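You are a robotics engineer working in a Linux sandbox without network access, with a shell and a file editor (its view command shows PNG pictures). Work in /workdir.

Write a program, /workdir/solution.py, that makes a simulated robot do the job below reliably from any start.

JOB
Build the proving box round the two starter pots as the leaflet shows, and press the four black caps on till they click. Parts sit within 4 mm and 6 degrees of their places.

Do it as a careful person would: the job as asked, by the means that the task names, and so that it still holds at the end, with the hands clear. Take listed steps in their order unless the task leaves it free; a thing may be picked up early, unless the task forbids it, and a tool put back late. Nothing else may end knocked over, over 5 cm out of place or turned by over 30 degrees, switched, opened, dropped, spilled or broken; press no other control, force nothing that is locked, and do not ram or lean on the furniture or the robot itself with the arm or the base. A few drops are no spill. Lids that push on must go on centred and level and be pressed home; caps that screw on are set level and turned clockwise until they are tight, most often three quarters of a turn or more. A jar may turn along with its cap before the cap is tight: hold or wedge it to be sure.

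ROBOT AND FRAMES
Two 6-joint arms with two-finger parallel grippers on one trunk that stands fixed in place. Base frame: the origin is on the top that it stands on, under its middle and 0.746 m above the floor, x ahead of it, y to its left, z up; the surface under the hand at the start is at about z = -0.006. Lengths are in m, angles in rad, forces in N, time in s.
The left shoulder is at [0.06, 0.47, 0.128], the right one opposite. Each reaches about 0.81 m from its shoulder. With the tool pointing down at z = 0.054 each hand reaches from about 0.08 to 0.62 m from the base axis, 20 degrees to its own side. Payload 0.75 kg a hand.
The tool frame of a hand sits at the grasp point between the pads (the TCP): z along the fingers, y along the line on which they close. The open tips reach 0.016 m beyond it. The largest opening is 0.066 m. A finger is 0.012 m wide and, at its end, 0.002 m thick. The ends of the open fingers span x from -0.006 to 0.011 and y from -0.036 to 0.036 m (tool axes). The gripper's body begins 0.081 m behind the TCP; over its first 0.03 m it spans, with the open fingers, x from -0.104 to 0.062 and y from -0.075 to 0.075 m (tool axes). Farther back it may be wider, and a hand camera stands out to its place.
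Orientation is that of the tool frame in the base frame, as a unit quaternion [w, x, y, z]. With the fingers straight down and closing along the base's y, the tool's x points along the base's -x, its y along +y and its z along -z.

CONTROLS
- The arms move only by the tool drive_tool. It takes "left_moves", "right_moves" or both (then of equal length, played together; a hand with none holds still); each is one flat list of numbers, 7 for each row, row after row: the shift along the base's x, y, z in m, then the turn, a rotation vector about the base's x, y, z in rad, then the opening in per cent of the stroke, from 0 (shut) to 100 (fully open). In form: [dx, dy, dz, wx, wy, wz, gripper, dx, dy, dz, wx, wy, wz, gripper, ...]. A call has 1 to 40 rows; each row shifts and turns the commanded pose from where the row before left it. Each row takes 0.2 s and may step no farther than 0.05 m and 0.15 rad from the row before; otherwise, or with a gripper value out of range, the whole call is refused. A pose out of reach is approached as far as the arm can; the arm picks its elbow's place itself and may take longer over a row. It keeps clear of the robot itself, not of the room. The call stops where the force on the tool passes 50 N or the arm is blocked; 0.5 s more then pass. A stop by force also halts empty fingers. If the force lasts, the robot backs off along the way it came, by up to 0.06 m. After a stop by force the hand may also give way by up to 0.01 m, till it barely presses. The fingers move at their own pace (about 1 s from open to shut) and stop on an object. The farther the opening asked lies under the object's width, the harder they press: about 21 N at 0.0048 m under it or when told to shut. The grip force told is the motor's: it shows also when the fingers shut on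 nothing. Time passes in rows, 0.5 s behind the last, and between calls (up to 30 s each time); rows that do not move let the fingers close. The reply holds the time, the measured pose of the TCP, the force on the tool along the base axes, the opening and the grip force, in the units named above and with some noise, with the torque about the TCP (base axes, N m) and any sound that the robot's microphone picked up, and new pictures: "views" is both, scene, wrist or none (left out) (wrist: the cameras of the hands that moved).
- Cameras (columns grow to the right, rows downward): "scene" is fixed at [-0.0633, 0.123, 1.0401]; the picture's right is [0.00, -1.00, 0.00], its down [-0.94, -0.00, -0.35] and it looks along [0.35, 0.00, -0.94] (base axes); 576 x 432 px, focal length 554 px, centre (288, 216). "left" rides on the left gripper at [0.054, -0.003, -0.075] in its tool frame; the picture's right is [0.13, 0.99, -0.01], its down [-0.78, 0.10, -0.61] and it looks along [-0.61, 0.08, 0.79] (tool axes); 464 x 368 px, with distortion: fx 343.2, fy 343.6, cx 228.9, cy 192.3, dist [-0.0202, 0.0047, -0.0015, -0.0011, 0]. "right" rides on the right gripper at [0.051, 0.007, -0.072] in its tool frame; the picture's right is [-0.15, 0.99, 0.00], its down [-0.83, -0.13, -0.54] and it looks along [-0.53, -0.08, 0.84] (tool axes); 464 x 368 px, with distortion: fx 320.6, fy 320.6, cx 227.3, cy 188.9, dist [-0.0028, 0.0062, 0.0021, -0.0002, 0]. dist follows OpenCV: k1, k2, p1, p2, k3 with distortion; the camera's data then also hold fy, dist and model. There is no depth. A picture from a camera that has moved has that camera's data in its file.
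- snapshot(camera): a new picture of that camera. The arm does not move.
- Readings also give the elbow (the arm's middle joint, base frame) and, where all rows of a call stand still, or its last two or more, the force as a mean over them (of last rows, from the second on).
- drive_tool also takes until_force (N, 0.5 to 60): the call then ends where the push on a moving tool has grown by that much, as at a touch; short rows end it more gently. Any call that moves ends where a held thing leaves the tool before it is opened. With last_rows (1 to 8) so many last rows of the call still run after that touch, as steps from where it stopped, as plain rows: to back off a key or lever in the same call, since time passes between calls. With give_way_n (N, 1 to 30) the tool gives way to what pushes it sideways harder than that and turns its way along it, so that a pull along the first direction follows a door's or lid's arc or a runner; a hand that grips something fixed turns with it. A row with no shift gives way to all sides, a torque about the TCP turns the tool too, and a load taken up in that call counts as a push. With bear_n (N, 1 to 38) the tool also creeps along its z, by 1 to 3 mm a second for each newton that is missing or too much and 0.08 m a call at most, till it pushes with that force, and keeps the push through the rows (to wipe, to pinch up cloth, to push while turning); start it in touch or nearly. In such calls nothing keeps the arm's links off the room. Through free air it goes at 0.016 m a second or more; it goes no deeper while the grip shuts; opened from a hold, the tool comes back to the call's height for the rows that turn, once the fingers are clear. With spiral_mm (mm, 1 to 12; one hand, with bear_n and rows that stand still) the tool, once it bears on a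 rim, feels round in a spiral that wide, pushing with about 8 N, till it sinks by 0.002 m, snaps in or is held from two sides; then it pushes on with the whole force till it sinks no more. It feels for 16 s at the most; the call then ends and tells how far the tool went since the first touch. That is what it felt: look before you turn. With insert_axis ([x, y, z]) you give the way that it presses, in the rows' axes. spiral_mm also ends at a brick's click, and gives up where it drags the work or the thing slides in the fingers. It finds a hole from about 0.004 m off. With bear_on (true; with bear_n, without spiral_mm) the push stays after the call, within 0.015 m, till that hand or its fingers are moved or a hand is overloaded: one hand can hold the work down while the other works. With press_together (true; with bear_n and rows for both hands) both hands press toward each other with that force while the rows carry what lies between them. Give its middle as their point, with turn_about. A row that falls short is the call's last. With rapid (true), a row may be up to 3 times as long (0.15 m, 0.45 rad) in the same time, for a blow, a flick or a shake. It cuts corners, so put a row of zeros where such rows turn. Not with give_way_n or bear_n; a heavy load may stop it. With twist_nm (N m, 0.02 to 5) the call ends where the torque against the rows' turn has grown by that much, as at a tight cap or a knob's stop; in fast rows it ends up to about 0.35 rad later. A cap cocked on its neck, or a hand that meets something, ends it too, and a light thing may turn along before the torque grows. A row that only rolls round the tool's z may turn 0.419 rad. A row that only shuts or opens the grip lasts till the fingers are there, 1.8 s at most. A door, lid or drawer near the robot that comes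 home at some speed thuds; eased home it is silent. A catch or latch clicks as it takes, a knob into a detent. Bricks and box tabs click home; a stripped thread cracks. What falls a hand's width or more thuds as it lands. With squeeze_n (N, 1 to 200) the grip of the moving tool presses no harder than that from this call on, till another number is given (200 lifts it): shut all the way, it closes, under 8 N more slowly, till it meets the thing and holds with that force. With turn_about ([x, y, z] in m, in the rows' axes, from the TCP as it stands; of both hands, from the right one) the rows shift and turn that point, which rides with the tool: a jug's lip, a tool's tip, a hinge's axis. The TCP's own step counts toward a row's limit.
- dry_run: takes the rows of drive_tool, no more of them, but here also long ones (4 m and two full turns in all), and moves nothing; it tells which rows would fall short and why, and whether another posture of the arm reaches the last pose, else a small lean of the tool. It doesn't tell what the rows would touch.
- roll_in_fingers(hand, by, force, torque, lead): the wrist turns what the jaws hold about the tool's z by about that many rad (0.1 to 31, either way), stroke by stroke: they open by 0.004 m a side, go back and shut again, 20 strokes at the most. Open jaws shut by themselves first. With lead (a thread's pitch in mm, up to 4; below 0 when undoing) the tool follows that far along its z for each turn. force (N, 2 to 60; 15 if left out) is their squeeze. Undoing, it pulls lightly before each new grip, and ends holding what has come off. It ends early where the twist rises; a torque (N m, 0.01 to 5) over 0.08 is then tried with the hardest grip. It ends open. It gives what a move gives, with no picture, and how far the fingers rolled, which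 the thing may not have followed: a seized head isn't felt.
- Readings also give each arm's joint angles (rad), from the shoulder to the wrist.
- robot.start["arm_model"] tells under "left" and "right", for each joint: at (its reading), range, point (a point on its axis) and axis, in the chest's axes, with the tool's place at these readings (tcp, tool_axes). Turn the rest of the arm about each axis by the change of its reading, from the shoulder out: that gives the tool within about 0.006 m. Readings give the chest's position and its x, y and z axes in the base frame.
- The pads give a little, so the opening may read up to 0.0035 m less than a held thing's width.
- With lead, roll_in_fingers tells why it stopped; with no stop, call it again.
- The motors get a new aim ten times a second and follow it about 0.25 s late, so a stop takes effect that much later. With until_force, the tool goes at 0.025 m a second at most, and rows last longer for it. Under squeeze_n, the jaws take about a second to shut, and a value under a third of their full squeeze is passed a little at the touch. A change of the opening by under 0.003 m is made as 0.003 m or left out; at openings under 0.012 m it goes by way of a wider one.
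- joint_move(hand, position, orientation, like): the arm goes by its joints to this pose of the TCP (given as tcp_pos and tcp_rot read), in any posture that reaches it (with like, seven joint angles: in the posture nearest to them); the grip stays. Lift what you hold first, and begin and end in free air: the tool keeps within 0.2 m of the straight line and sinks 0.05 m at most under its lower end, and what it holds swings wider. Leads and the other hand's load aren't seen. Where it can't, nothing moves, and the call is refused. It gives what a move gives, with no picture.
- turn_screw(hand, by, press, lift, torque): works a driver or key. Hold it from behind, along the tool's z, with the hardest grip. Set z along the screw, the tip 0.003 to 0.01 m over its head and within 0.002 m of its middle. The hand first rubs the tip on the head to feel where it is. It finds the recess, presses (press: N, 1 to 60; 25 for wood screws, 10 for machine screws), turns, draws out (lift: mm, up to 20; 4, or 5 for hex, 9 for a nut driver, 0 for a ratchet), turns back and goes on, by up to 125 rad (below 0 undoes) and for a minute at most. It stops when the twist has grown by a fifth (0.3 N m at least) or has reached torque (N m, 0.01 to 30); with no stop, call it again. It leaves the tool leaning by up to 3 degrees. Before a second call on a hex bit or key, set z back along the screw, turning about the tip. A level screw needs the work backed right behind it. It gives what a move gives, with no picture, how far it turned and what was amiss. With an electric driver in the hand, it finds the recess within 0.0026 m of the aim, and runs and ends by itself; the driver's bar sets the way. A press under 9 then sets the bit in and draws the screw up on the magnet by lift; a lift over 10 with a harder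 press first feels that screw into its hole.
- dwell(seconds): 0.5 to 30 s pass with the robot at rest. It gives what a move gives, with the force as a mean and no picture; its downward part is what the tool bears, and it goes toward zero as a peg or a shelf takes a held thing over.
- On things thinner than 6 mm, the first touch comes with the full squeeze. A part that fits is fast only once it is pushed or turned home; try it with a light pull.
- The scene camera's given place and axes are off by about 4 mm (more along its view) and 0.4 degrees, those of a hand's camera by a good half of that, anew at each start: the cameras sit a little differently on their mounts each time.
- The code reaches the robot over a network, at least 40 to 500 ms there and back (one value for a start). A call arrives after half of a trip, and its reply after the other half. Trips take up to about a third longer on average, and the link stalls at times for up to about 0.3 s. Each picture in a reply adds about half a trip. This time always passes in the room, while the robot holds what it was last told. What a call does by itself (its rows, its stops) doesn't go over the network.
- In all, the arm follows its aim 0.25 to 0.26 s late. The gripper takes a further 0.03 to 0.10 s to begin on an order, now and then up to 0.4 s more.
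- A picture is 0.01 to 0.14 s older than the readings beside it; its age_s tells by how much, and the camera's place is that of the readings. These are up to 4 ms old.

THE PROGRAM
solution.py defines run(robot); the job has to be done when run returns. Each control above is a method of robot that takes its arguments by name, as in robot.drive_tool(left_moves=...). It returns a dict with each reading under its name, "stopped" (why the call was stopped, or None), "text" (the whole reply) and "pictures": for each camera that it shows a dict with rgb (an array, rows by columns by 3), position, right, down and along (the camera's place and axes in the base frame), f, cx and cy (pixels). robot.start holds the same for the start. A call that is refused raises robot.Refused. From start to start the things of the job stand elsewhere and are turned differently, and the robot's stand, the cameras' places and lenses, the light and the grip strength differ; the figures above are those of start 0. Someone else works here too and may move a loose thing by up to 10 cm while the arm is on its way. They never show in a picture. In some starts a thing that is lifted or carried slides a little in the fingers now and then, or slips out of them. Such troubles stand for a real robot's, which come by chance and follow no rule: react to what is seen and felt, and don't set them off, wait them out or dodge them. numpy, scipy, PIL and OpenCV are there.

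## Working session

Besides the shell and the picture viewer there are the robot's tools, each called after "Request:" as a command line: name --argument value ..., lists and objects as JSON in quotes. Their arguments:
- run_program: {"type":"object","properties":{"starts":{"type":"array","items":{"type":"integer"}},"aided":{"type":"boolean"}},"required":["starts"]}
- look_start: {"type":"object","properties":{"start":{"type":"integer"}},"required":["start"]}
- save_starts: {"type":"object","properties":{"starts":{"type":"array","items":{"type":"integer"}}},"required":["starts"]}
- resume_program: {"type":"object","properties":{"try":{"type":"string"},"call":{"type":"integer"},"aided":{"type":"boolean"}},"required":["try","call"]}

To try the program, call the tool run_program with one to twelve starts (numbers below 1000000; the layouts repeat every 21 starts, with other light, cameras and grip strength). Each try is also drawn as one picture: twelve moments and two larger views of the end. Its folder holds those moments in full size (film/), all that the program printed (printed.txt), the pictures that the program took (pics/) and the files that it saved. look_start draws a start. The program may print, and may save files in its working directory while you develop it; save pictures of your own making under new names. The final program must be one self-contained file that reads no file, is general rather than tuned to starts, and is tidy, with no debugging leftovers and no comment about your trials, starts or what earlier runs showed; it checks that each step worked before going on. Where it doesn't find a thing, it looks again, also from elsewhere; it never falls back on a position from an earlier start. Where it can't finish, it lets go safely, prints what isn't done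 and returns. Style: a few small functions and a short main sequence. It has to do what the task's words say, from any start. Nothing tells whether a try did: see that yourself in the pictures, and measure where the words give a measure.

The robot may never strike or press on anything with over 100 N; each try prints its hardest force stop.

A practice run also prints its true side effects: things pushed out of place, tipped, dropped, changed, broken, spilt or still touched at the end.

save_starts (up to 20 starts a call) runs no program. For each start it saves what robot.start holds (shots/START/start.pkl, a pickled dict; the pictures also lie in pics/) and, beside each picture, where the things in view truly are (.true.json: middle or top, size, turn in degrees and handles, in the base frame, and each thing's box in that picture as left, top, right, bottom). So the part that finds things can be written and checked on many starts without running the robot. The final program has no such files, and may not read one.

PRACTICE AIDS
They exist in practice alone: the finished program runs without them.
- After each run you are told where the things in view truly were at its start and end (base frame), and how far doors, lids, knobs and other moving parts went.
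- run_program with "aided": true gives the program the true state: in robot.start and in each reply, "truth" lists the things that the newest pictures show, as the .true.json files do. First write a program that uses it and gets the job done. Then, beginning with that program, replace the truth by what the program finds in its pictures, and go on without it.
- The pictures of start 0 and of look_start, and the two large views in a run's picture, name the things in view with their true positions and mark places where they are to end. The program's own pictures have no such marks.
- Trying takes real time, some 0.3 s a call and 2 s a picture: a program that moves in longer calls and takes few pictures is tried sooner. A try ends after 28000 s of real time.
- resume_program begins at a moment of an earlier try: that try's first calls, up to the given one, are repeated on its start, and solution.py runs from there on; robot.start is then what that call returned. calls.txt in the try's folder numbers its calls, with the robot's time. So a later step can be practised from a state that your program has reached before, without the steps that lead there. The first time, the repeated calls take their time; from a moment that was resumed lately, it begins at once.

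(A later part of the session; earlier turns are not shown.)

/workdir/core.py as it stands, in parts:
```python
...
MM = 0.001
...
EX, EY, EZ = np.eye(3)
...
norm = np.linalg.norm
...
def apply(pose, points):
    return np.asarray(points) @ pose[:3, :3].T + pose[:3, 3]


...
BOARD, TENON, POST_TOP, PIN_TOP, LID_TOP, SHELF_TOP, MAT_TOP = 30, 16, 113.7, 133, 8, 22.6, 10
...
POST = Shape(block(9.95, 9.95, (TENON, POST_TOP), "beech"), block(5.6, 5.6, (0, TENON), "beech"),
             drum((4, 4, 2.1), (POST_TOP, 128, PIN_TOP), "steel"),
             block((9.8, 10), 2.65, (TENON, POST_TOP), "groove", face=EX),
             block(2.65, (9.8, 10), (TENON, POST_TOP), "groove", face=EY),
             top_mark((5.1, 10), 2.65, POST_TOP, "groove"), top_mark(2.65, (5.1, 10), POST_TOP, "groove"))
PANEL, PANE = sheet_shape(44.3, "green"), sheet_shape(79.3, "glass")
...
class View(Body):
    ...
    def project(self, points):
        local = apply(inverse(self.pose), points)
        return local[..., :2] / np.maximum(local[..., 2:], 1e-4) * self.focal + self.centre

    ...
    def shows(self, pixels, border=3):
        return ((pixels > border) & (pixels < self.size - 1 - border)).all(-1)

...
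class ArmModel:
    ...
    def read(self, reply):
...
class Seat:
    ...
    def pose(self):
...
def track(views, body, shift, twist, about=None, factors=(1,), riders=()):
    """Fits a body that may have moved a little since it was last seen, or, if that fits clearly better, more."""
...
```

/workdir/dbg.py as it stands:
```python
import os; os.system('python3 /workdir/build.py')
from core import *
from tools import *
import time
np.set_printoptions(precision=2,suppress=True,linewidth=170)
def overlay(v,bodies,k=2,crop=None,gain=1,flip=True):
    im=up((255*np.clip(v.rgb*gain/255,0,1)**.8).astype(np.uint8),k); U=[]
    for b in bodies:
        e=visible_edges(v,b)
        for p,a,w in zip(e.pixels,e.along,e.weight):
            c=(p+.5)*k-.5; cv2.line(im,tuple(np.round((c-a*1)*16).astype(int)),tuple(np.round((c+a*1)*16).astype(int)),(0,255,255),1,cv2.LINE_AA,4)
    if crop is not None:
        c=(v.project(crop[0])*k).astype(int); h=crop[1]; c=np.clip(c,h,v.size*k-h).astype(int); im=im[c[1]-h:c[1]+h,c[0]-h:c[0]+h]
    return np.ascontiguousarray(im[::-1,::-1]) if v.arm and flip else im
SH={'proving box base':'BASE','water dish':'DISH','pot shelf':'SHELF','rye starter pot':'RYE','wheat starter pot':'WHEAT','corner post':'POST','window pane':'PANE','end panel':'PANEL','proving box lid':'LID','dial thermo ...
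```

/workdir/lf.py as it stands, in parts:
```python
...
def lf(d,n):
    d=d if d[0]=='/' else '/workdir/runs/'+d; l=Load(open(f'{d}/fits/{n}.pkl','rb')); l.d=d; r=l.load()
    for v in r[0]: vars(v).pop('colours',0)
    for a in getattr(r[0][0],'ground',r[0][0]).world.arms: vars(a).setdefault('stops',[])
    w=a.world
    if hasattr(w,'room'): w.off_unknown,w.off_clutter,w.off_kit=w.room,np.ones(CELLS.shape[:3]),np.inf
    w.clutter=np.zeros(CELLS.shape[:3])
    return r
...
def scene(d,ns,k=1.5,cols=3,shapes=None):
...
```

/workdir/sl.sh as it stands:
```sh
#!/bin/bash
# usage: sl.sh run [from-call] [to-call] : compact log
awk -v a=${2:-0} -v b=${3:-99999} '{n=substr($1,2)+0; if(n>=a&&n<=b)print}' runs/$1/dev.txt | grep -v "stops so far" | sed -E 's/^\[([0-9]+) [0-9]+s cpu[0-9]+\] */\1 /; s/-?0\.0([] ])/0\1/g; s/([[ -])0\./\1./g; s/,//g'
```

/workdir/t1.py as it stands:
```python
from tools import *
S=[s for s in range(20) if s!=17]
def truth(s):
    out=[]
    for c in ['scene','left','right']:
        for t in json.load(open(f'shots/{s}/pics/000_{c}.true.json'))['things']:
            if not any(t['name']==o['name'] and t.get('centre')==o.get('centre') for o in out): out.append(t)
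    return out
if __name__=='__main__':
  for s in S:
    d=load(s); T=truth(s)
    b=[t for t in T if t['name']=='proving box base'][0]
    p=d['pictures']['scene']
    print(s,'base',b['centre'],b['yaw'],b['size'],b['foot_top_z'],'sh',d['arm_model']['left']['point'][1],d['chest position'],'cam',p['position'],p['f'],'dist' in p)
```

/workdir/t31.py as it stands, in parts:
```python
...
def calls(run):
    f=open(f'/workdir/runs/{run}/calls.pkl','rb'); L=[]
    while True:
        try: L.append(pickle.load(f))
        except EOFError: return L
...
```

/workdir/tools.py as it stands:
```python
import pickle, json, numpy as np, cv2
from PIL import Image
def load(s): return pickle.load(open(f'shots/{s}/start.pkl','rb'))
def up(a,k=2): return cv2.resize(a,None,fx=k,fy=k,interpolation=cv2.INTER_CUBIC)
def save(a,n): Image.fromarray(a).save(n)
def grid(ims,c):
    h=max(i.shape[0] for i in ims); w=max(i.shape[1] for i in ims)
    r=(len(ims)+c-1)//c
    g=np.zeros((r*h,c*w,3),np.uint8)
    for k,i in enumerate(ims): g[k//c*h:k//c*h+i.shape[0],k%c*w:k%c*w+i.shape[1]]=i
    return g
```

```bash
cd /workdir && cat t31.py | head -20; cat > t50.py <<'E'
import sys
from t31 import calls
import numpy as np
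np.set_printoptions(precision=1,suppress=True,linewidth=200)
run,a,b=sys.argv[1],int(sys.argv[2]),int(sys.argv[3])
C=calls(run)
for i in range(a,b+1):
    n,kw,r=C[i]
    h='left' if 'left_moves' in kw else 'right'
    rows=np.array(kw[h+'_moves']).reshape(-1,7)
    print(i,h[0],len(rows),(rows[:,:3].sum(0)*1000),(rows[:,3:6].sum(0)*57.3),'%d'%rows[-1,6],'pos',np.array(r[h+'_tcp_pos'])*1000,'F',r[h+'_ft_force'],'g%.1f'%(r[h+'_finger_gap']*1000))
E
python3 t50.py 018_start20 691 706
```

```text
from lf import *
import sys
def calls(run):
    f=open(f'/workdir/runs/{run}/calls.pkl','rb'); L=[]
    while True:
        try: L.append(pickle.load(f))
        except EOFError: return L
if __name__=='__main__':
  np.set_printoptions(precision=3)
  for run,ns in (('015_start4',(69,70,71,72,73,74)),('015_start9',(67,68,69,70))):
    L=calls(run)
    for n in ns:
        nme,kw,r=L[n]; print(n,r['left_joint angles'],r['left_tcp_pos'],r['left_tcp_rot'],[l for l in r['text'].split('\n') if 'reach' in l])
  print(L[0][2]['arm_model']['left']['range'])
691 l 26 [-30.3 230.5 113.5] [ 6.7 14.4 49.8] 42 pos [301.7 440.  328.9] F [5.5, -1.1, 3.5] g27.9
692 r 37 [ -17.9 -338.8 -256.9] [-96.6 -22.6  94.2] 100 pos [ 176.  -218.5   56.3] F [0.0, 1.3, 3.6] g65.9
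693 r 1 [0. 0. 0.] [0. 0. 0.] 100 pos [ 176.  -218.5   56.3] F [0.8, 0.5, 3.5] g65.9
694 r 6 [ -5.1  -7.2 -18.3] [ 0.1 -0.4  0.9] 54 pos [ 172.4 -226.8   37.6] F [0.4, 1.0, 2.6] g36.0
695 r 7 [ -2.2 -12.6 -27.5] [ 0.1  0.3 -0.4] 54 pos [ 170.1 -234.6   19.8] F [-0.5, 4.4, 27.4] g35.6
696 r 2 [-2.2 -1.3 -3.5] [-0.4  0.4 -0. ] 54 pos [ 170.1 -234.6   19.7] F [1.0, 4.3, 35.5] g35.7
697 r 2 [-1.  -1.8 -3.5] [-0.3  0.3  0.1] 54 pos [ 170.1 -234.6   19.6] F [-0.7, 4.3, 45.6] g35.6
698 r 2 [-0.9 -1.4 -3.1] [-0.3  0.1 -0.1] 54 pos [ 170.1 -234.6   19.6] F [-1.6, -1.1, 48.8] g35.6
699 r 2 [-1.  -1.3 -3.1] [-0.3  0.2 -0. ] 54 pos [ 170.  -234.5   19.8] F [0.3, 0.9, 1.4] g35.8
700 r 40 [-36.7 -96.4 164.8] [ 0.5 -0.7 -7.3] 100 pos [ 132.9 -331.3  183.9] F [-2.0, -2.7, -1.0] g65.9
701 r 40 [ 59.3  84.3 -89.3] [  1.7   2.4 -68.4] 100 pos [ 194.1 -244.3   98.9] F [-0.3, 1.1, 3.1] g65.9
702 r 15 [ -2.3  -3.4 -44.5] [-0.  -0.   0.3] 100 pos [ 191.  -247.9   53.4] F [1.1, 1.8, 2.4] g65.9
703 r 1 [0. 0. 0.] [0. 0. 0.] 100 pos [ 191.  -247.9   53.4] F [0.4, 1.4, 3.5] g65.9
704 r 5 [-10.8   1.2 -17.7] [-0.3 -0.2  0.5] 54 pos [ 182.9 -247.8   36.1] F [1.6, -0.4, 3.1] g35.8
705 r 7 [-12.5  -0.8 -27.4] [0.2 0.2 0.8] 54 pos [ 169.  -248.5    8.4] F [1.1, 0.2, 3.3] g35.8
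706 r 1 [0. 0. 0.] [0. 0. 0.] 0 pos [ 168.5 -248.1    8.1] F [-0.1, -1.1, 4.1] g18.8
```

```bash
cd /workdir && ./sl.sh 018_start40 | grep -n "PLAN" | cut -c1-100 | sed -n 1,30p
```

```text
16:72 PLAN water dish left .02 lean 0 [276.9 397.6 1.0]
26:94 PLAN water dish left .03 lean 0 [278.0 396.1 4.6]
36:113 PLAN water dish left .03 lean 0 [276.4 395.9 5.2]
58:136 PLAN pot shelf left .03 lean 0 [378.0 369.6 7.4]
80:159 PLAN rye pot left .00 lean 0 [263.3 237.4 7.2]
86:180 PLAN rye pot left .00 lean 0 [303.4 325.5 8.1]
108:205 PLAN wheat pot left .07 lean 8 [357.9 224.0 7.1]
130:227 PLAN post 2 right .05 lean 8 [267.5 -339.0 5.2]
154:255 PLAN post 3 right .07 lean 8 [254.7 -281.8 5.7]
178:282 PLAN post 1 right .40 lean 30 [263.2 -217.8 5.6]
214:343 PLAN post 4 right .58 lean 38 [272.8 -153.5 5.6]
243:395 PLAN right end panel right .08 lean 8 [328.2 -180.2 4.7]
277:432 PLAN left end panel left .80 lean 38 [329.0 -54.3 25.2]
388:597 PLAN left end panel left .02 lean 0 [350.8 105.3 29.3]
482:720 PLAN right end panel right .08 lean 8 [314.5 -298.9 5.1]
512:770 PLAN front pane right .20 lean 23 [389.0 -221.9 6.7]
541:804 PLAN back pane right .38 lean 30 [446.1 -229.7 5.5]
572:838 PLAN lid left .06 lean 8 [480.5 291.1 6.5]
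596:869 PLAN cap 3 right .08 lean 8 [212.7 -310.3 4.6]
620:896 PLAN cap 2 right .10 lean 15 [182.7 -338.1 4.0]
644:928 PLAN cap 4 left .56 lean 23 [209.7 -145.3 4.8]
668:954 PLAN cap 1 right .63 lean 30 [119.0 -306.9 -5.7]
738:1071 PLAN thermometer right 1.29 lean 60 [431.6 -345.8 21.3]
```

```bash
cd /workdir && ./sl.sh 018_start40 395 610 | cut -c1-150
```

```text
395 fit#83 BASE* rl ok 76/324/1+ [0 0 0] [0 0 0]
395 fit#84 POST rl ok 73/180/1+ 73/180/0 [.5 .1 .1] [-.1 0 -.4]
395 FINAL post 4 ok [-.1 .4 .2][0 -.1 -.4] doubt .40
395 PLAN right end panel right .08 lean 8 [328.2 -180.2 4.7]
398 fit#85 PANEL r ok 53/33/1+ 62/31/1 [0 0 0] [0 0 .4]
398 colour .73
399 settle [.6 1.2 1.3] -> [.6 1.2 1.3] 0
400 settle [0 .8 1.2] -> [0 .8 1.2] 0
401 picked gap 2.9 of 3.8
403 fit#86 PANEL r ok 56/34/1+ 56/33/1 57/33/1 [.7 .8 .1] [.3 -.7 -.2]
406 watch True [-94 126 261] doubt 3.08
408 fit#87 BASE* rl ok 74/252/2+ [0 -.1 0] [0 0 0]
408 fit#88 PANEL rl ok 69/127/2+ 71/127/1 71/127/1 [-.5 .3 1.4] [.2 .4 -.3]
408 over right end panel early 0
411 fit#89 BASE* rl ok 72/240/2+ 72/240/2 [0 0 0] [0 0 0]
411 fit#90 PANEL rl ok 67/124/1+ 68/123/1 70/122/2 [.1 .1 -.2] [.1 0 -.1]
411 lined doubt .48
413 settle [-.2 -.5 5.6] -> [-.3 .1 4.3] 2
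413 hover [0 -.3 97.2][0 .1 .3]
414 dipped [-.5 0 82.4][-.3 -.7 .1] F[6.8 12.2 4.0] g2.9
416 fit#91 BASE* rl ok 73/197/3+ 73/197/2 [.1 .1 0] [0 0 0]
416 fit#92 PANEL rl ok 65/108/1+ 66/108/1 68/110/1 [-.6 -.1 .2] [0 .5 -.1]
416 entered [-.3 -.7 82.6][-.8 -.7 -.1]
417 slid [.4 .1 67.9][0 -.2 -.1] F[7.6 12.6 3.3] g2.9
418 slid [-.2 -.3 55.5][0 0 0] F[6.7 11.6 3.7] g2.9
419 slid [-.6 -.5 41.0][0 .2 .1] F[1.2 3.1 3.7] g2.9
420 slid [-.9 -.2 28.1][-.1 .1 0] F[1.7 2.8 3.9] g2.9
421 slid [-.1 .6 16.3][.3 .2 -.2] F[.8 1.0 2.4] g2.9
422 slid [-1.4 .5 6.2][0 .6 -.1] F[2.1 5.0 7.4] g2.9
423 slid [-5.1 1.4 6.1][.6 1.3 .2] F[2.0 4.5 12.2] g2.9
424 slid [1.5 .2 6.1][-.1 .2 .1] F[-5.1 -6.9 -2.3] g2.9
426 fit#93 BASE* rl ok 62/156/7+ 64/155/4 65/155/4 [0 -.4 0] [0 0 0]
426 fit#94 PANEL rl ok 37/49/1 49/52/3+ 56/46/2 [1.4 -.1 -4.4] [0 .5 .1]
427 slid [-1.8 2.5 1.7][.3 .4 0] F[5.7 9.1 4.0] g2.9
432 fit#95 BASE* rl ok 67/216/3+ 67/216/2 [.1 .2 0] [0 0 0]
432 fit#96 PANEL rl ok 65/57/1+ [0 .2 .2] [0 0 .2]
432 FINAL right end panel ok [0 .1 .5][0 -.1 .1] doubt .78
432 PLAN left end panel left .80 lean 38 [329.0 -54.3 25.2]
436 fit#97 PANEL* l ok 92/19/0+ [0 0 0] [0 0 -.1]
436 colour .04
442 fit#98 PANEL* lll ok 79/103/1+ [0 .2 -.3] [0 0 .1]
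442 colour .28
444 settle [-.4 -.7 1.9] -> [-.4 -.7 1.9] 0
445 settle [-1.0 .1 1.9] -> [-1.0 .1 1.9] 0
446 picked gap 2.9 of 3.8
447 slid [163.2 -1.0 90.1][-.3 -.1 .1] F[-1.8 3.4 -.8] g2.9
449 fit#99 PANEL l ok 59/31/1+ 60/31/1 60/31/1 [2.6 -.5 .8] [-.4 -1.7 -.7]
451 watch True [146 -7 267] doubt 2.92
453 fit#100 BASE* lr ok 70/225/1+ 70/225/1 [0 .1 0] [0 0 0]
453 fit#101 PANEL lr ok 80/107/3+ [-3.1 2.1 1.8] [1.4 1.1 .3]
453 over left end panel early 0
456 fit#102 BASE* lr ok 71/230/1+ 71/230/1 [0 0 0] [0 0 0]
456 fit#103 PANEL lr ok 79/111/1+ [.1 -.3 .2] [-.2 0 0]
456 lined doubt .50
466 settle [.8 -.3 5.6] -> [.2 -.1 6.1] 10
466 hover [.1 .3 99.0][.8 -.5 -.7]
467 dipped [2.9 6.1 93.4][1.7 -.5 -.9] F[-.8 -.7 10.8] g2.9
469 fit#104 BASE* lr ok 39/205/5 51/210/6+ 51/209/6 [1.1 0 0] [0 0 -1.2]
469 fit#105 PANEL lr ok 75/114/2+ 75/114/2 [-.4 .3 .6] [.1 .5 0]
469 MISSED [2.9 2.2 93.6][1.2 -.5 -.1]
472 fit#106 BASE* lr ok 61/218/13+ 68/228/3 68/228/2 [-.9 -.1 0] [0 0 .7]
472 fit#107 PANEL lr ok 77/112/1+ [-.2 0 -.1] [0 .1 0]
473 watch True [60 197 241] doubt .47
474 fit#108 BASE* r ok 63/239/3+ 64/238/2 [-.1 -.1 0] [0 0 .2]
474 fit#109 PANEL r ok 65/66/3+ 71/67/2 73/67/1 [-.1 -.4 .1] [-.2 .1 .2]
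474 lined doubt .43
493 settle [1.7 .1 4.2] -> [.6 -.1 4.9] 19
493 hover [.1 .6 97.8][-.3 -1.0 -.5]
494 dipped [3.9 5.4 92.0][.5 -.9 -.9] F[.3 -1.4 9.7] g2.9
496 fit#110 BASE* lr BAD 41/241/3 48/238/5 49/252/4 [0 0 0] [0 0 0]
496 fit#111 PANEL lr ok 62/104/4+ 67/106/2 64/105/1 [3.7 -.9 .8] [-.6 -2.6 .3]
496 MISSED [4.3 9.1 92.5][3.2 -1.0 -.6]
499 fit#112 BASE* lr ok 60/259/10+ 60/259/5 60/258/5 [.2 .5 0] [0 0 .2]
499 fit#113 PANEL lr ok 65/102/1+ 68/104/1 61/103/1 [1.1 -.1 .1] [-.1 -.5 .1]
500 watch True [137 56 269] doubt .50
501 fit#114 BASE* r ok 71/220/4+ 71/220/3 [0 -.1 0] [0 0 .1]
501 fit#115 PANEL r ok 83/84/2+ [.2 .2 -.1] [.1 -.1 -.1]
501 lined doubt .40
502 settle [2.3 -1.9 6.0] -> [0 -.1 2.7] 1
502 hover [.2 .2 95.6][.3 -.4 -.2]
503 dipped [4.3 4.3 91.4][1.4 -.6 -.7] F[-1.9 -.2 8.8] g2.9
505 fit#116 BASE* lr ok 50/234/2+ 56/231/5 56/232/5 [0 0 0] [0 0 0]
505 fit#117 PANEL lr ok 77/118/5+ [4.4 -.3 .5] [-.3 -3.1 .1]
505 MISSED [4.0 8.9 91.7][4.4 -.5 -.6]
508 fit#118 BASE* lr ok 63/266/3+ 72/257/4+ [-.4 -1.4 0] [0 0 -.2]
508 fit#119 PANEL lr ok 77/118/2+ [.3 .1 0] [-.1 -.7 0]
509 watch True [130 -145 200] doubt .43
510 fit#120 BASE* r ok 69/243/3+ 69/243/3 [-.1 .2 .1] [0 0 0]
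510 fit#121 PANEL r ok 77/76/3+ [.4 0 -.3] [-.1 -.3 -.1]
510 lined doubt .40
513 settle [2.3 1.4 4.8] -> [.7 0 4.4] 3
513 hover [-.1 -.6 97.3][.8 0 -.4]
514 dipped [1.7 3.9 88.8][1.1 .2 -.4] F[.8 -.9 7.1] g2.9
516 fit#122 BASE* lr ok 50/264/4+ 51/264/5 49/250/5 [-.1 0 0] [0 0 .1]
516 fit#123 PANEL lr ok 46/103/6+ 74/102/3+ [-9.9 1.8 .8] [1.3 7.3 -.4]
516 MISSED [1.2 -6.0 89.4][-6.3 .4 -.6]
519 fit#124 BASE* lr ok 70/262/2+ 70/262/1 [0 0 0] [0 0 0]
519 fit#125 PANEL lr ok 74/106/1+ 74/106/1 [-.6 0 0] [0 .4 -.1]
521 watch True [43 160 234] doubt .55
522 fit#126 BASE* r ok 69/140/3+ 70/140/3 [0 .2 -.1] [0 0 0]
522 fit#127 PANEL r ok 64/80/5+ 72/81/3+ [-1.3 -1.3 1.3] [-.7 .8 .7]
522 lined doubt .55
542 settle [-1.0 -1.4 5.0] -> [.8 -.9 6.4] 20
542 hover [.7 1.0 99.3][-.9 .3 -.6]
543 dipped [2.1 1.3 81.8][-1.5 1.1 -.9] F[-.4 -1.0 3.3] g2.9
545 fit#128 BASE* lr ok 58/149/6+ 68/151/5+ [-.2 -1.1 -.1] [0 0 -.3]
545 fit#129 PANEL lr ok 67/100/2+ 67/100/1 61/101/1 [-.4 .2 -.1] [.3 .3 .1]
545 entered [.2 .4 81.6][-1.9 1.3 -.1]
546 slid [-.4 1.3 67.1][-.2 .1 -.1] F[4.3 -6.9 .2] g2.9
547 slid [.4 2.2 53.6][.1 -.2 .2] F[.6 -.1 4.2] g2.9
548 slid [.6 2.4 40][.1 -.3 .1] F[.5 .3 3.4] g2.9
549 slid [-.1 1.5 27.2][.2 -.3 .2] F[1.6 .4 3.5] g2.9
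550 slid [.3 2.0 16.0][.3 -.3 .1] F[.7 -1.0 4.5] g2.9
551 slid [1.3 3.0 8.8][.6 -.4 0] F[-.5 1.4 8.2] g2.9
552 slid [2.0 5.5 7.3][1.2 -.6 -.2] F[-1.7 .3 9.7] g2.9
553 slid [-1.6 3.6 8.8][.3 .1 .3] F[2.2 -1.8 -4.9] g2.9
555 fit#130 BASE* lr BAD 22/166/6 31/151/4 34/178/3 [0 0 0] [0 0 0]
555 fit#131 PANEL lr ok 57/28/2+ 58/28/1 61/29/1 [-1.5 .2 -.2] [.1 1.0 0]
556 slid [1.1 6.4 6.6][.9 -.4 .1] F[.2 1.6 8.5] g2.9
557 slid [-2.1 3.5 7.7][.2 0 .7] F[3.1 -1.1 -6.4] g2.9
559 fit#132 BASE* lr BAD 25/164/6 33/156/5 33/156/5 [0 0 0] [0 0 0]
559 fit#133 PANEL lr ok 60/24/2+ 61/23/1 62/24/1 [-1.7 .3 .3] [.1 1.2 0]
560 slid [.8 6.8 6.2][.9 -.5 .1] F[1.5 .7 8.3] g2.9
561 slid [-2.3 4.0 7.3][.2 .1 .6] F[3.6 -1.7 -7.5] g2.9
563 fit#134 BASE* lr BAD 24/156/5 32/157/5 31/174/4 [0 0 0] [0 0 0]
563 fit#135 PANEL lr ok 52/20/2+ 58/19/1 57/19/1 [-2.2 .4 .2] [.2 1.5 0]
564 slid [1.2 5.0 6.2][.7 -.6 .2] F[.2 .5 9.1] g2.9
565 slid [-1.1 3.1 7.0][0 .2 .3] F[1.5 -.4 -6.5] g2.9
567 fit#136 BASE* lr BAD 26/160/5 32/155/4 31/155/3 [0 0 0] [0 0 0]
567 fit#137 PANEL lr ok 53/20/1+ 66/13/2 68/14/1 [-1.2 .2 .1] [.1 .8 0]
572 fit#138 BASE* lr BAD 33/194/4 33/194/3 36/212/4 [0 0 0] [0 0 0]
572 fit#139 PANEL lr ok 74/44/2+ [0 .6 6.3] [-.2 .2 0]
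573 watch True [61 77 301] doubt .73
574 fit#140 BASE* r ok 55/328/9+ 55/326/7 55/324/7 [.1 .5 -.1] [0 0 .3]
574 fit#141 PANEL r ok 51/36/3+ [0 -.1 -.2] [.1 .1 -.2]
574 FINAL left end panel OFF [-.7 .8 7.8][-.2 -.1 -1.1] doubt .59
574 PUSH left end panel
577 watch True [185 66 164] doubt .59
579 fit#142 BASE* lr ok 58/508/7+ 58/507/7 58/504/6 [.3 .3 0] [0 0 .2]
579 fit#143 PANEL lr ok 71/78/3+ [-.2 -.7 -.7] [-.1 .4 .4]
587 settle [.4 -1.9 6.6] -> [-.2 -.4 4.0] 7
592 bear lean0 [-.7 -.5 .3] 1:0 5:0.9 6:1.0 0:2.1
595 fit#144 BASE* lr ok 61/530/6+ 60/530/6 60/528/6 [0 .1 -.1] [0 0 0]
595 fit#145 PANEL lr ok 76/92/2+ [.1 -.3 3.1] [-.6 .3 0]
596 watch True [198 -58 239] doubt .48
597 fit#146 BASE* r ok 55/370/3+ 55/370/2 55/370/3 [0 0 -.1] [0 0 0]
597 fit#147 PANEL r ok 74/33/2+ [-.1 .1 .2] [0 .1 -.1]
597 FINAL left end panel OFF [.3 .2 4.8][-.4 -.6 -.6] doubt .47
597 PLAN left end panel left .02 lean 0 [350.8 105.3 29.3]
601 fit#148 PANEL l ok 87/31/1+ [.1 .2 .1] [-.2 0 -.2]
601 colour .03
607 fit#149 PANEL lll ok 82/127/5+ [1.6 -.6 .2] [-.2 .6 -.1]
607 colour .58
610 settle [.5 1.1 1.4] -> [.5 1.1 1.4] 0
```

```bash
cd /workdir && python3 -c "
from lf import *
scene('018_start40',[103,141,147],k=1.2,cols=2)" && ./sl.sh 018_start40 610 725 | grep -v "fit#\|watch" | cut -c1-110
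```

```text
610 settle [.5 1.1 1.4] -> [.5 1.1 1.4] 0
611 settle [-1.0 1.0 .2] -> [-1.0 1.0 .2] 0
612 picked gap 2.9 of 3.8
615 TROUBLE no clear way for the left arm @ travel<bring_over<place<move
621 over left end panel early 0
624 lined doubt .47
632 settle [-1.0 -.6 3.3] -> [.7 0 4.4] 8
632 hover [-.1 .8 97.3][.3 -.2 .1]
633 dipped [1.5 2.6 93.0][.7 -.5 .1] F[5.4 -5.4 10.3] g2.9
635 MISSED [1.2 1.8 93.1][0 -.4 .1]
640 lined doubt .43
643 settle [.8 -1.1 5.8] -> [0 .3 3.2] 3
643 hover [-.2 0 96.1][.1 0 0]
644 dipped [.4 2.4 89.4][.1 .1 .1] F[6.3 -7.2 7.6] g2.9
646 MISSED [.5 -2.6 89.6][-3.6 .2 .2]
651 lined doubt .39
671 settle [-4.1 -.6 5.7] -> [.9 .3 4.6] 20
671 hover [.1 1.3 97.5][-.1 -1.5 .3]
672 dipped [2.4 3.5 88.7][-.1 -1.5 .3] F[2.9 -2.7 8.0] g2.9
674 MISSED [2.3 -4.2 89.3][-6.1 -1.4 .1]
679 lined doubt .37
685 settle [-3.1 -.8 6.3] -> [.2 .1 5.4] 6
685 hover [.4 .6 98.3][-.4 -.6 .4]
686 dipped [.3 4.2 86.6][-.3 -.4 .3] F[4.0 -3.5 7.6] g2.9
688 MISSED [.6 -8.8 88.0][-9.8 -.5 .6]
693 lined doubt .43
696 settle [-2.4 2.6 3.5] -> [-.6 .1 5.2] 3
696 hover [1.3 1.0 98.1][-.1 -.9 .4]
697 dipped [2.7 1.6 88.4][-.2 -.6 -.1] F[-.6 -2.2 8.7] g2.9
699 MISSED [2.2 11.5 89.7][6.8 -.8 .2]
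704 lined doubt .41
705 settle [1.7 -2.0 6.3] -> [.3 -.1 3.7] 1
705 hover [0 -1.4 96.6][.7 0 .1]
706 dipped [.4 -1.9 81.7][.2 .5 -.4] F[.6 -.9 3.1] g2.9
708 entered [-.1 -1.3 81.5][.4 .5 -.1]
709 slid [0 -.1 68.6][.1 -.2 -.1] F[-.2 -.5 3.1] g2.9
710 slid [.3 -.4 55.5][-.1 -.1 0] F[1.4 -.4 2.3] g2.9
711 slid [1.3 .7 43.4][.1 -.1 -.5] F[-.2 .2 2.3] g2.9
712 slid [.7 1.1 30][.3 -.2 -.2] F[.6 -.8 3.3] g2.9
713 slid [-.2 .5 15.7][0 .1 -.1] F[-.6 .8 1.2] g2.9
714 slid [-.2 .6 2.2][.1 .1 -.3] F[-.5 .1 3.9] g2.9
715 slid [-.1 1.0 0][.2 0 -.2] F[-.3 -.3 5.5] g2.9
720 FINAL left end panel ok [-.1 -.2 -.1][0 0 -.1] doubt .76
720 PLAN right end panel right .08 lean 8 [314.5 -298.9 5.1]
723 colour .78
724 settle [-.2 1.7 .3] -> [-.2 1.7 .3] 0
725 settle [-1.3 .9 -.4] -> [-1.3 .9 -.4] 0
```

View /tmp/o.png

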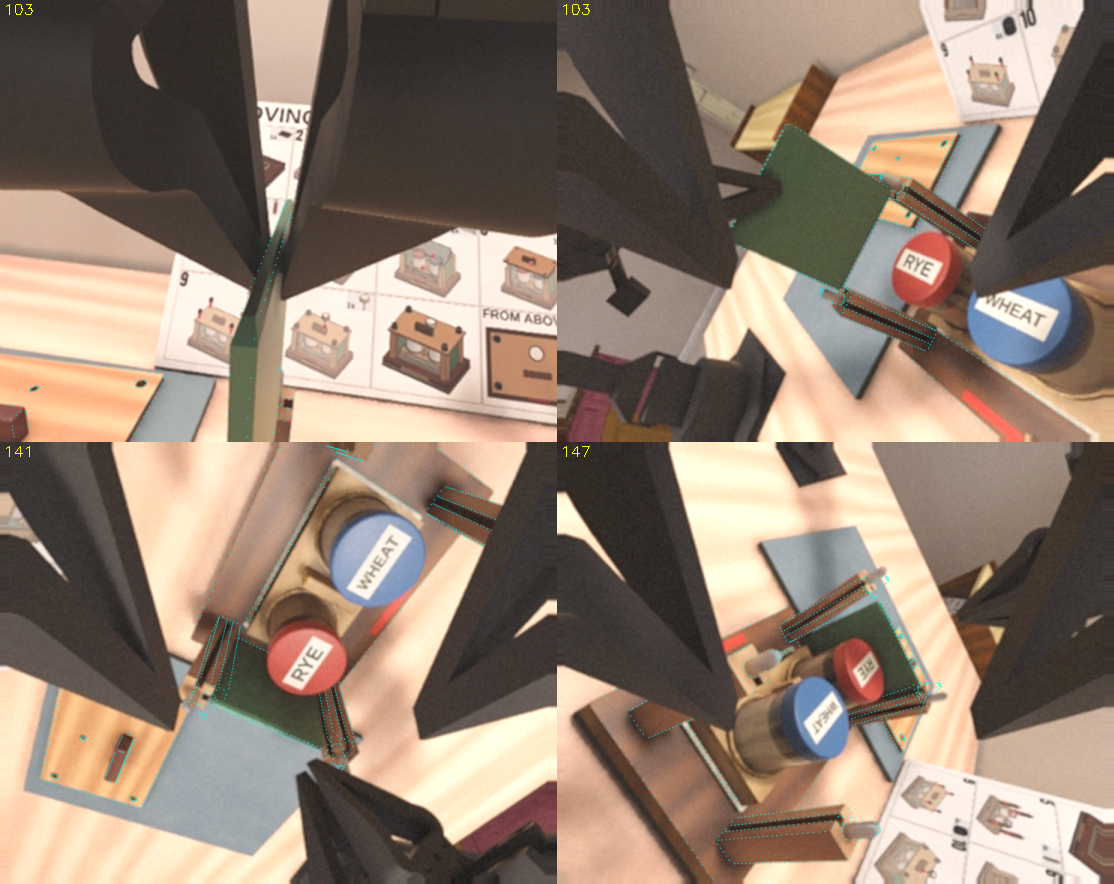

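```bash
cd /workdir && cat > t51.py <<'E'
import re,glob,sys,collections
import numpy as np
np.set_printoptions(precision=2,suppress=True,linewidth=200)
rows=[]
for f in sorted(sum([glob.glob(f'runs/{r}_start*/dev.txt') for r in sys.argv[1:]],[])):
    name=None
    for l in open(f):
        m=re.search(r'PLAN (.*) (left|right) [\d.]+ lean (\d+)',l)
        if m: name,arm,lean,k=re.sub(r'left |right |back |front | \d|rye |wheat ','',m[1]),m[2],int(m[3]),0
        v=lambda: np.array(re.findall(r'-?\d+\.\d+',l.split(']',1)[1])[:6],float)
        if ' settle ' in l: n=int(l.split()[-1])
        if 'lined doubt' in l: db=float(l.split()[-1])
        if ' hover ' in l: h=v()
        if ' dipped ' in l: d=v()
        if ' entered ' in l or 'MISSED' in l:
            rows.append((f[5:-8],name,arm,lean,k,'MISSED' in l,h,d,n,db)); k+=1
c=collections.defaultdict(list)
for r in rows: c[r[1],min(r[4],1)].append(r[5])
for k in sorted(c): print(k,len(c[k]),sum(c[k]))
for nm,ax,half in(('end panel',0,44),('pane',1,79)):
    R=[r for r in rows if r[1]==nm]
    e=np.array([abs(r[6][ax])+abs(r[6][5])/57.3*half for r in R]); m=np.array([r[5] for r in R])
    print(nm,'n settle',np.quantile([r[8] for r in R],[.25,.5,.75,.9]))
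    for a,b in((0,.3),(.3,.5),(.5,.7),(.7,.9),(.9,1.2),(1.2,9)):
        s=(e>=a)&(e<b); print('  ',a,b,s.sum(),m[s].sum())
    for a,b in((0,10),(10,25),(25,40),(40,90)):
        s=np.array([a<=r[3]<b for r in R]); print('  lean',a,b,s.sum(),m[s].sum())
    e=np.array([abs(r[6][1-ax]) for r in R])
    for a,b in((0,.3),(.3,.6),(.6,.9),(.9,9)):
        s=(e>=a)&(e<b); print('  along',a,b,s.sum(),m[s].sum())
    print([ (r[0],r[4]) for r in R if r[5] and r[4]==0])
E
python3 t51.py 015 017 018
```

```text
('cap', 0) 92 0
('end panel', 0) 55 25
('end panel', 1) 57 32
('lid', 0) 24 1
('lid', 1) 1 0
('pane', 0) 47 14
('pane', 1) 25 11
('post', 0) 96 5
('post', 1) 7 2
('pot', 0) 48 1
('pot', 1) 1 0
('pot shelf', 0) 24 1
('pot shelf', 1) 1 0
('table', 0) 7 0
('thermometer', 0) 20 0
('water dish', 0) 26 4
('water dish', 1) 12 7
end panel n settle [ 2.  5. 11. 20.]
   0 0.3 27 11
   0.3 0.5 29 19
   0.5 0.7 18 8
   0.7 0.9 12 6
   0.9 1.2 11 5
   1.2 9 15 8
  lean 0 10 29 14
  lean 10 25 26 15
  lean 25 40 39 21
  lean 40 90 18 7
  along 0 0.3 37 15
  along 0.3 0.6 35 19
  along 0.6 0.9 22 14
  along 0.9 9 18 9
[('015_start0', 0), ('015_start0', 0), ('015_start10', 0), ('015_start10', 0), ('015_start6', 0), ('015_start6', 0), ('015_start8', 0), ('017_start11', 0), ('017_start12', 0), ('017_start15', 0), ('017_start4', 0), ('017_start5', 0), ('017_start6', 0), ('017_start8', 0), ('017_start9', 0), ('018_start20', 0), ('018_start24', 0), ('018_start27', 0), ('018_start27', 0), ('018_start27', 0), ('018_start28', 0), ('018_start37', 0), ('018_start39', 0), ('018_start40', 0), ('018_start40', 0)]
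pane n settle [ 2.    4.   12.25 20.  ]
   0 0.3 28 7
   0.3 0.5 25 10
   0.5 0.7 10 4
   0.7 0.9 2 1
   0.9 1.2 1 0
   1.2 9 6 3
  lean 0 10 18 6
  lean 10 25 23 12
  lean 25 40 16 2
  lean 40 90 15 5
  along 0 0.3 26 6
  along 0.3 0.6 27 12
  along 0.6 0.9 12 4
  along 0.9 9 7 3
[('015_start13', 0), ('015_start6', 0), ('015_start6', 0), ('017_start12', 0), ('017_start19', 0), ('017_start4', 0), ('017_start6', 0), ('017_start8', 0), ('018_start20', 0), ('018_start24', 0), ('018_start24', 0), ('018_start27', 0), ('018_start37', 0), ('018_start39', 0)]
```

```bash
cd /workdir && sed -i "s/name,arm,lean,k=re.sub/full=m[1]; name,arm,lean,k=re.sub/; s/h,d,n,db))/h,d,n,db,full,v()))/" t51.py && cat > t52.py <<'E'
import sys,io,contextlib
sys.argv=['','015','017','018']
with contextlib.redirect_stdout(io.StringIO()): from t51 import *
import cv2
im=np.full((500,1500,3),255,np.uint8)
for j,(nm,ax,half) in enumerate((('end panel',0,44),('pane',1,79))):
    R=[r for r in rows if r[1]==nm]
    cv2.line(im,(j*500,250),(j*500+500,250),(0,0,0)); cv2.line(im,(j*500+250,0),(j*500+250,500),(0,0,0)); cv2.circle(im,(j*500+250,250),100,(150,150,150))
    for r in R:
        s=1 if r[10].split()[0] in('right','back') else -1
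        x=r[6][ax]*s; w=r[6][5]/57.3*half
        cv2.circle(im,(int(j*500+250+100*x),int(250-100*w)),5 if r[4]==0 else 3,(0,0,255) if r[5] else (0,160,0),-1)
    E=np.array([np.r_[r[11][ax]*(1 if r[10].split()[0] in('right','back') else -1),r[11][5]/57.3*half,r[7][ax]-r[6][ax],r[7][1-ax]-r[6][1-ax]] for r in R if not r[5]])
    print(nm,E.mean(0),E.std(0))
cv2.imwrite('/tmp/o.png',im[:,:1000])
E
python3 t52.py; python3 -c "
from t1 import truth
for t in truth(0).values() if isinstance(truth(0),dict) else truth(0):
    if any(k in str(t)[:60] for k in('panel','pane','post','base')): print(str(t)[:200])
" | head -6
```

```text
end panel [-0.   -0.02  0.07 -0.25] [0.68 0.28 0.79 0.82]
pane [ 0.39  0.08 -0.11 -0.08] [0.5  0.27 0.76 0.71]
{'name': 'proving box base', 'centre': [0.35, 0.163, 0.012], 'size': [0.227, 0.155, 0.036], 'yaw': -100.0, 'tilt': 0, 'foot_top_z': [-0.006, 0.03], 'box': [203, 164, 328, 253]}
{'name': 'corner post', 'centre': [0.273, -0.006, 0.073], 'size': [0.021, 0.021, 0.137], 'yaw': -100.0, 'tilt': 0, 'foot_top_z': [0.004, 0.142], 'box': [347, 217, 365, 246]}
{'name': 'corner post', 'centre': [0.261, -0.075, 0.073], 'size': [0.021, 0.021, 0.137], 'yaw': -10.0, 'tilt': 0, 'foot_top_z': [0.004, 0.142], 'box': [383, 223, 405, 252]}
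{'name': 'corner post', 'centre': [0.249, -0.144, 0.073], 'size': [0.021, 0.021, 0.137], 'yaw': -100.0, 'tilt': 0, 'foot_top_z': [0.004, 0.142], 'box': [419, 229, 444, 258]}
{'name': 'corner post', 'centre': [0.243, -0.188, 0.073], 'size': [0.021, 0.021, 0.137], 'yaw': 171.0, 'tilt': 0, 'foot_top_z': [0.004, 0.142], 'box': [442, 233, 470, 261]}
{'name': 'window pane', 'centre': [0.394, -0.083, 0.054], 'size': [0.163, 0.004, 0.1], 'yaw': -100.0, 'tilt': 2, 'foot_top_z': [0.004, 0.104], 'box': [348, 160, 439, 193]}
```

View /tmp/o.png

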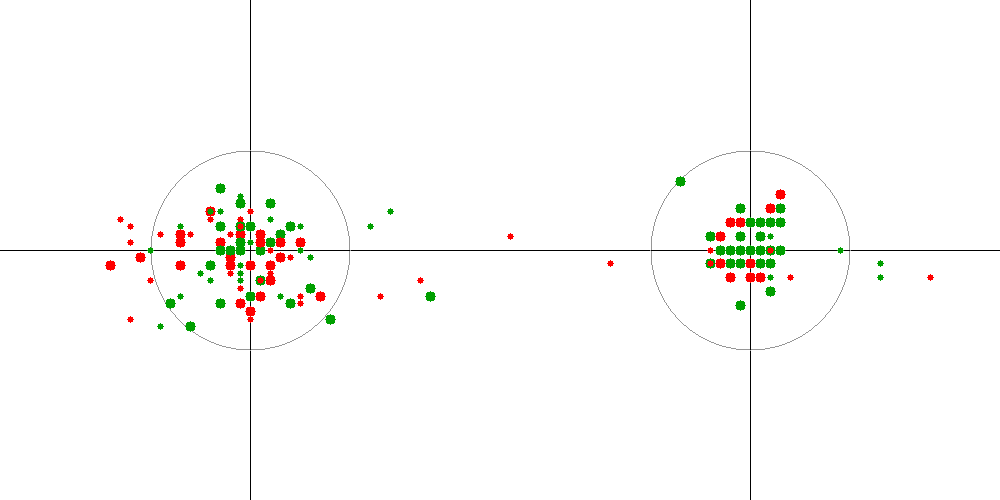

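```bash
cd /workdir && cat > t53.py <<'E'
from lf import *
import re,glob,sys
L=[]
for f in sorted(glob.glob('runs/01[78]_start*/dev.txt')):
    for l in open(f):
        m=re.search(r'fit#(\d+) (\w+)',l)
        if m: last=m
        if 'MISSED' in l and last[2]=='PANEL': L.append((f[5:-8],int(last[1])))
ims=[]
for d,n in L:
    V,B,a,kw=lf(d,n); core.track(V,B,*a,**kw); v=V[1]
    C=[apply(B.pose,np.array((s*42,0,0))*MM*B.scale) for s in(-1,1)]
    dist=norm(v.pose[:3,3]-B.pose[:3,3])
    if dist<.2 and all(v.shows(v.project(c),20) for c in C):
        for c in C:
            im=overlay(v,[],5,(c,110),1.3); cv2.putText(im,d[9:]+' '+str(n),(3,14),0,.5,(255,255,0)); ims.append(im)
print(len(L),len(ims))
save(grid(ims[:24],6),'/tmp/o.png')
E
python3 t53.py
```

```text
42 0Traceback (most recent call last):
  File "/workdir/t53.py", line 18, in <module>
    save(grid(ims[:24],6),'/tmp/o.png')
         ~~~~^^^^^^^^^^^^
  File "/workdir/tools.py", line 7, in grid
    h=max(i.shape[0] for i in ims); w=max(i.shape[1] for i in ims)
ValueError: max() iterable argument is empty
```

View /tmp/o.png

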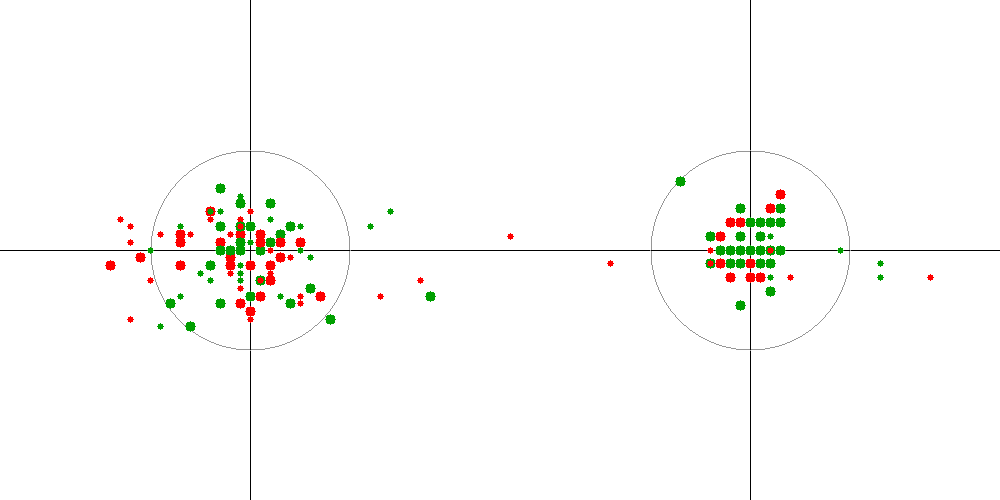

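```bash
cd /workdir && python3 - <<'E'
s=open('t53.py').read()
s=s.replace("if dist<.2 and all","if all").replace("ims.append(im)","ims.append((dist,len(ims),im))").replace("grid(ims[:24],6)","grid([i[2] for i in sorted(ims)[:24]],6)").replace("print(len(L),len(ims))","print(np.quantile([i[0] for i in ims],[0,.25,.5,1])*1000)")
open('t53.py','w').write(s)
E
python3 t53.py
```

```text
[248.96 275.41 293.02 510.21]
```

View /tmp/o.png

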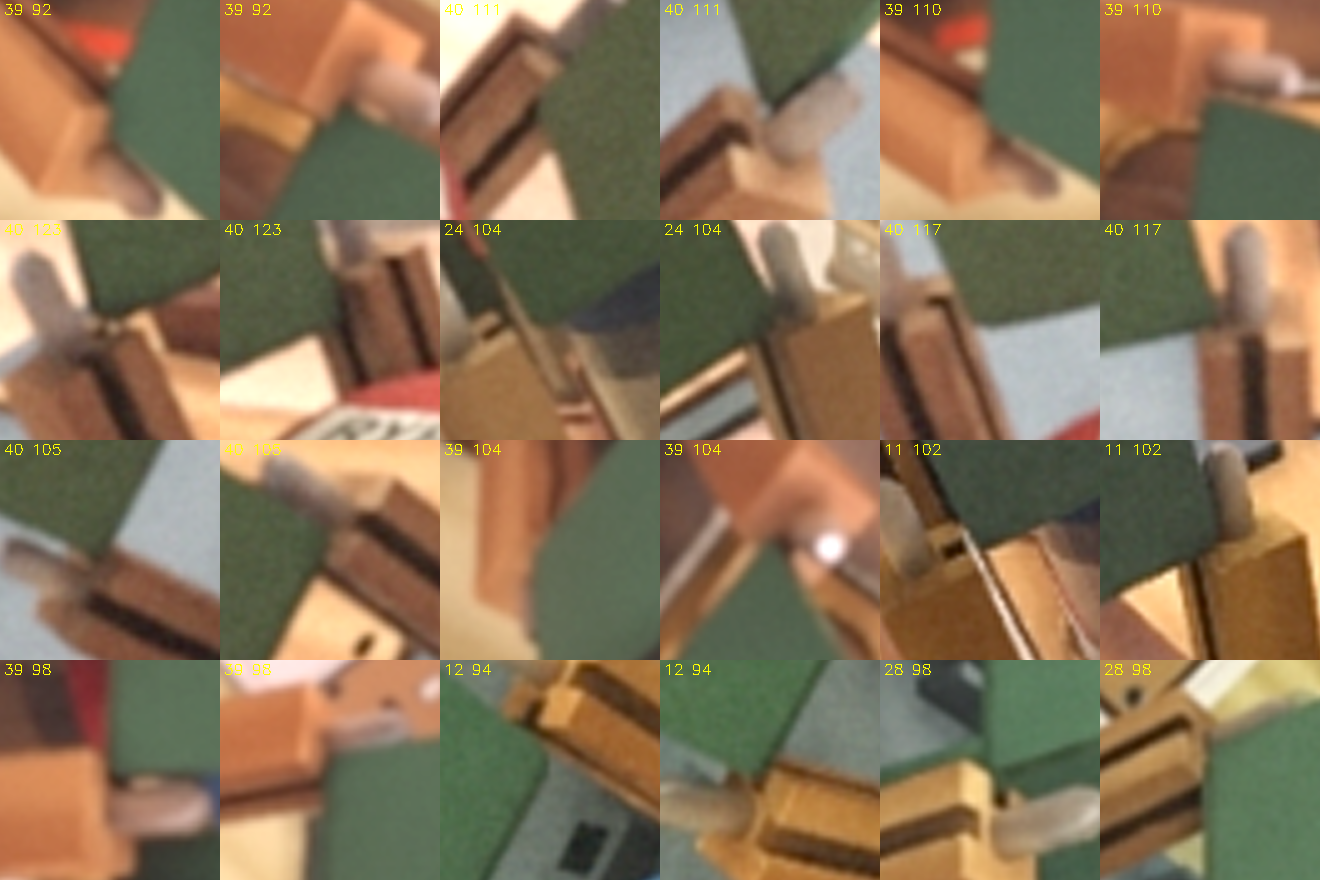

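```bash
cd /workdir && cat > t52.py <<'E'
import sys,io,contextlib
sys.argv=['','015','017','018']
with contextlib.redirect_stdout(io.StringIO()): from t51 import *
for j,(nm,ax,half) in enumerate((('end panel',0,44),('pane',1,79))):
    R=[r for r in rows if r[1]==nm and r[5]]
    sg=1 if ax==0 else -1
    A=np.array([(r[6][1-ax], sg*r[11][3+ax], r[11][2]-r[6][2], r[11][ax]) for r in R])
    print(nm,' '.join('%.1f:%.0f'%(a,b) for a,b,c,d in A[np.argsort(A[:,0])]))
    print('  entered', np.sort([r[6][1-ax] for r in rows if r[1]==nm and not r[5]]))
E
python3 t52.py; cat > t54.py <<'E'
from lf import *
import re,glob
for f in sorted(glob.glob('runs/01[78]_start*/dev.txt')):
    out=[];n=None
    for l in open(f):
        m=re.search(r'fit#(\d+) (\w+)',l)
        if m: last=m
        if 'PLAN' in l: k=0
        if 'lined' in l and last[2] in('PANEL','PANE') and k==0: n=int(last[1])
        if 'MISSED' in l: k+=1
        if 'entered' in l and n:
            V,B,a,kw=lf(f[5:-8],n); n=None
            P=sorted([b for b in B.world.bodies if b.shape is POST],key=lambda b:norm(b.middle-B.middle))[:2]
            t=[apply(p.pose,POST_TOP*MM*EZ*B.scale) for p in P]
            gap=norm(t[0]-t[1])/MM-(100 if B.shape is PANEL else 170)*B.scale
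            if abs(gap)<9: out.append('%s%+.1f:%d'%('E' if B.shape is PANEL else 'W',gap,k))
    print(f[5:-8],*out)
E
python3 t54.py
```

```text
end panel -1.3:-1 -1.1:0 -0.6:-1 -0.6:0 -0.6:-1 -0.6:4 -0.6:-6 -0.5:0 -0.5:3 -0.5:1 -0.4:0 -0.3:0 -0.3:2 -0.3:0 -0.3:1 -0.3:0 -0.2:-0 -0.2:-6 -0.2:1 -0.1:-0 -0.1:4 -0.1:-6 0.0:1 -0.0:3 0.0:-0 0.0:-4 0.1:0 0.1:0 0.2:0 0.2:-0 0.2:4 0.3:0 0.3:1 0.3:1 0.3:-0 0.3:-1 0.3:1 0.4:1 0.4:-2 0.4:8 0.5:-9 0.6:3 0.6:0 0.6:-10 0.6:5 0.6:0 0.6:4 0.8:-2 0.8:0 0.8:0 0.9:-2 0.9:8 1.0:7 1.0:0 1.2:0 1.3:-0 1.3:-6
  entered [-1.7 -1.5 -1.4 -1.3 -0.6 -0.5 -0.4 -0.3 -0.3 -0.3 -0.3 -0.2 -0.2 -0.2 -0.2 -0.2 -0.2 -0.1 -0.  -0.  -0.   0.1  0.1  0.1  0.1  0.1  0.2  0.2  0.2  0.2  0.2  0.2  0.2  0.3  0.3  0.3  0.3  0.4  0.5
  0.5  0.5  0.5  0.5  0.6  0.6  0.6  0.7  0.7  0.8  0.8  1.   1.   1.   1.3  1.6]
pane -1.5:-0 -1.1:-2 -1.0:-2 -0.7:0 -0.5:-0 -0.5:-4 -0.5:-1 -0.5:0 -0.5:-1 -0.3:-3 -0.3:0 -0.1:-0 -0.1:-0 0.0:1 0.0:-0 0.0:0 0.2:-0 0.3:-1 0.3:-0 0.4:0 0.5:1 0.5:0 0.6:0 0.7:1 0.7:-1
  entered [-1.2 -1.  -0.9 -0.7 -0.7 -0.6 -0.6 -0.6 -0.6 -0.6 -0.5 -0.4 -0.4 -0.3 -0.3 -0.3 -0.3 -0.3 -0.3 -0.3 -0.2 -0.2 -0.2 -0.1 -0.1 -0.1 -0.1 -0.1 -0.1 -0.1 -0.   0.1  0.1  0.1  0.1  0.2  0.2  0.2  0.2
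  0.2  0.3  0.3  0.4  0.4  0.4  0.6  0.9]
017_start11 E-0.1:0 E+0.3:1 W-0.1:0 W-0.1:0
017_start12 E-0.2:3 E-0.2:0 W+0.0:2 W-0.1:0
017_start14 E-0.2:0 E+1.1:0 W+0.0:0 W+0.2:0
017_start15 E-0.1:1 E-0.2:0 W+0.2:0 W+0.3:0
017_start19 E-0.4:0 E+0.3:0 W-0.2:1 W-0.1:0
017_start4 E+0.2:2 E+0.6:0 W+1.6:0 W+0.4:3
017_start5 E-0.5:0 E+0.1:1 W+0.0:0 W+0.2:0
017_start6 E+0.1:1 E-0.1:0 W+0.5:1 W-0.3:0
017_start8 E-0.3:0 E-0.2:3 W+0.4:0 W+0.1:1
017_start9 E+0.4:1 E-0.2:0 W+1.0:0 W+0.4:0
018_start20 E+0.8:0 E-0.1:0 E-0.1:1 E-0.0:0 W+0.1:0 W+0.6:1
018_start22 E+0.1:0 E-0.6:0 W+0.3:0 W-0.2:0
018_start23 E+0.1:0 E+0.3:0 W-0.3:0
018_start24 E+0.7:0 E-0.0:2 W-0.7:1 W+0.1:1
018_start27 E-0.1:0 E-0.0:1 E-0.0:1 E-0.0:4 E+0.0:0 W-0.0:1 W+0.9:0
018_start28 E+0.1:4 E+0.3:0 W+0.3:0 W+0.2:0
018_start37 E+0.1:3 E+0.1:0 W-0.4:0 W-0.2:1
018_start39 E-0.3:0 E-0.0:4 W+0.8:0 W+0.7:1
018_start40 E-0.4:0 E+0.3:4 E+4.3:5 E+0.2:0 W+0.3:0 W+0.3:0
```

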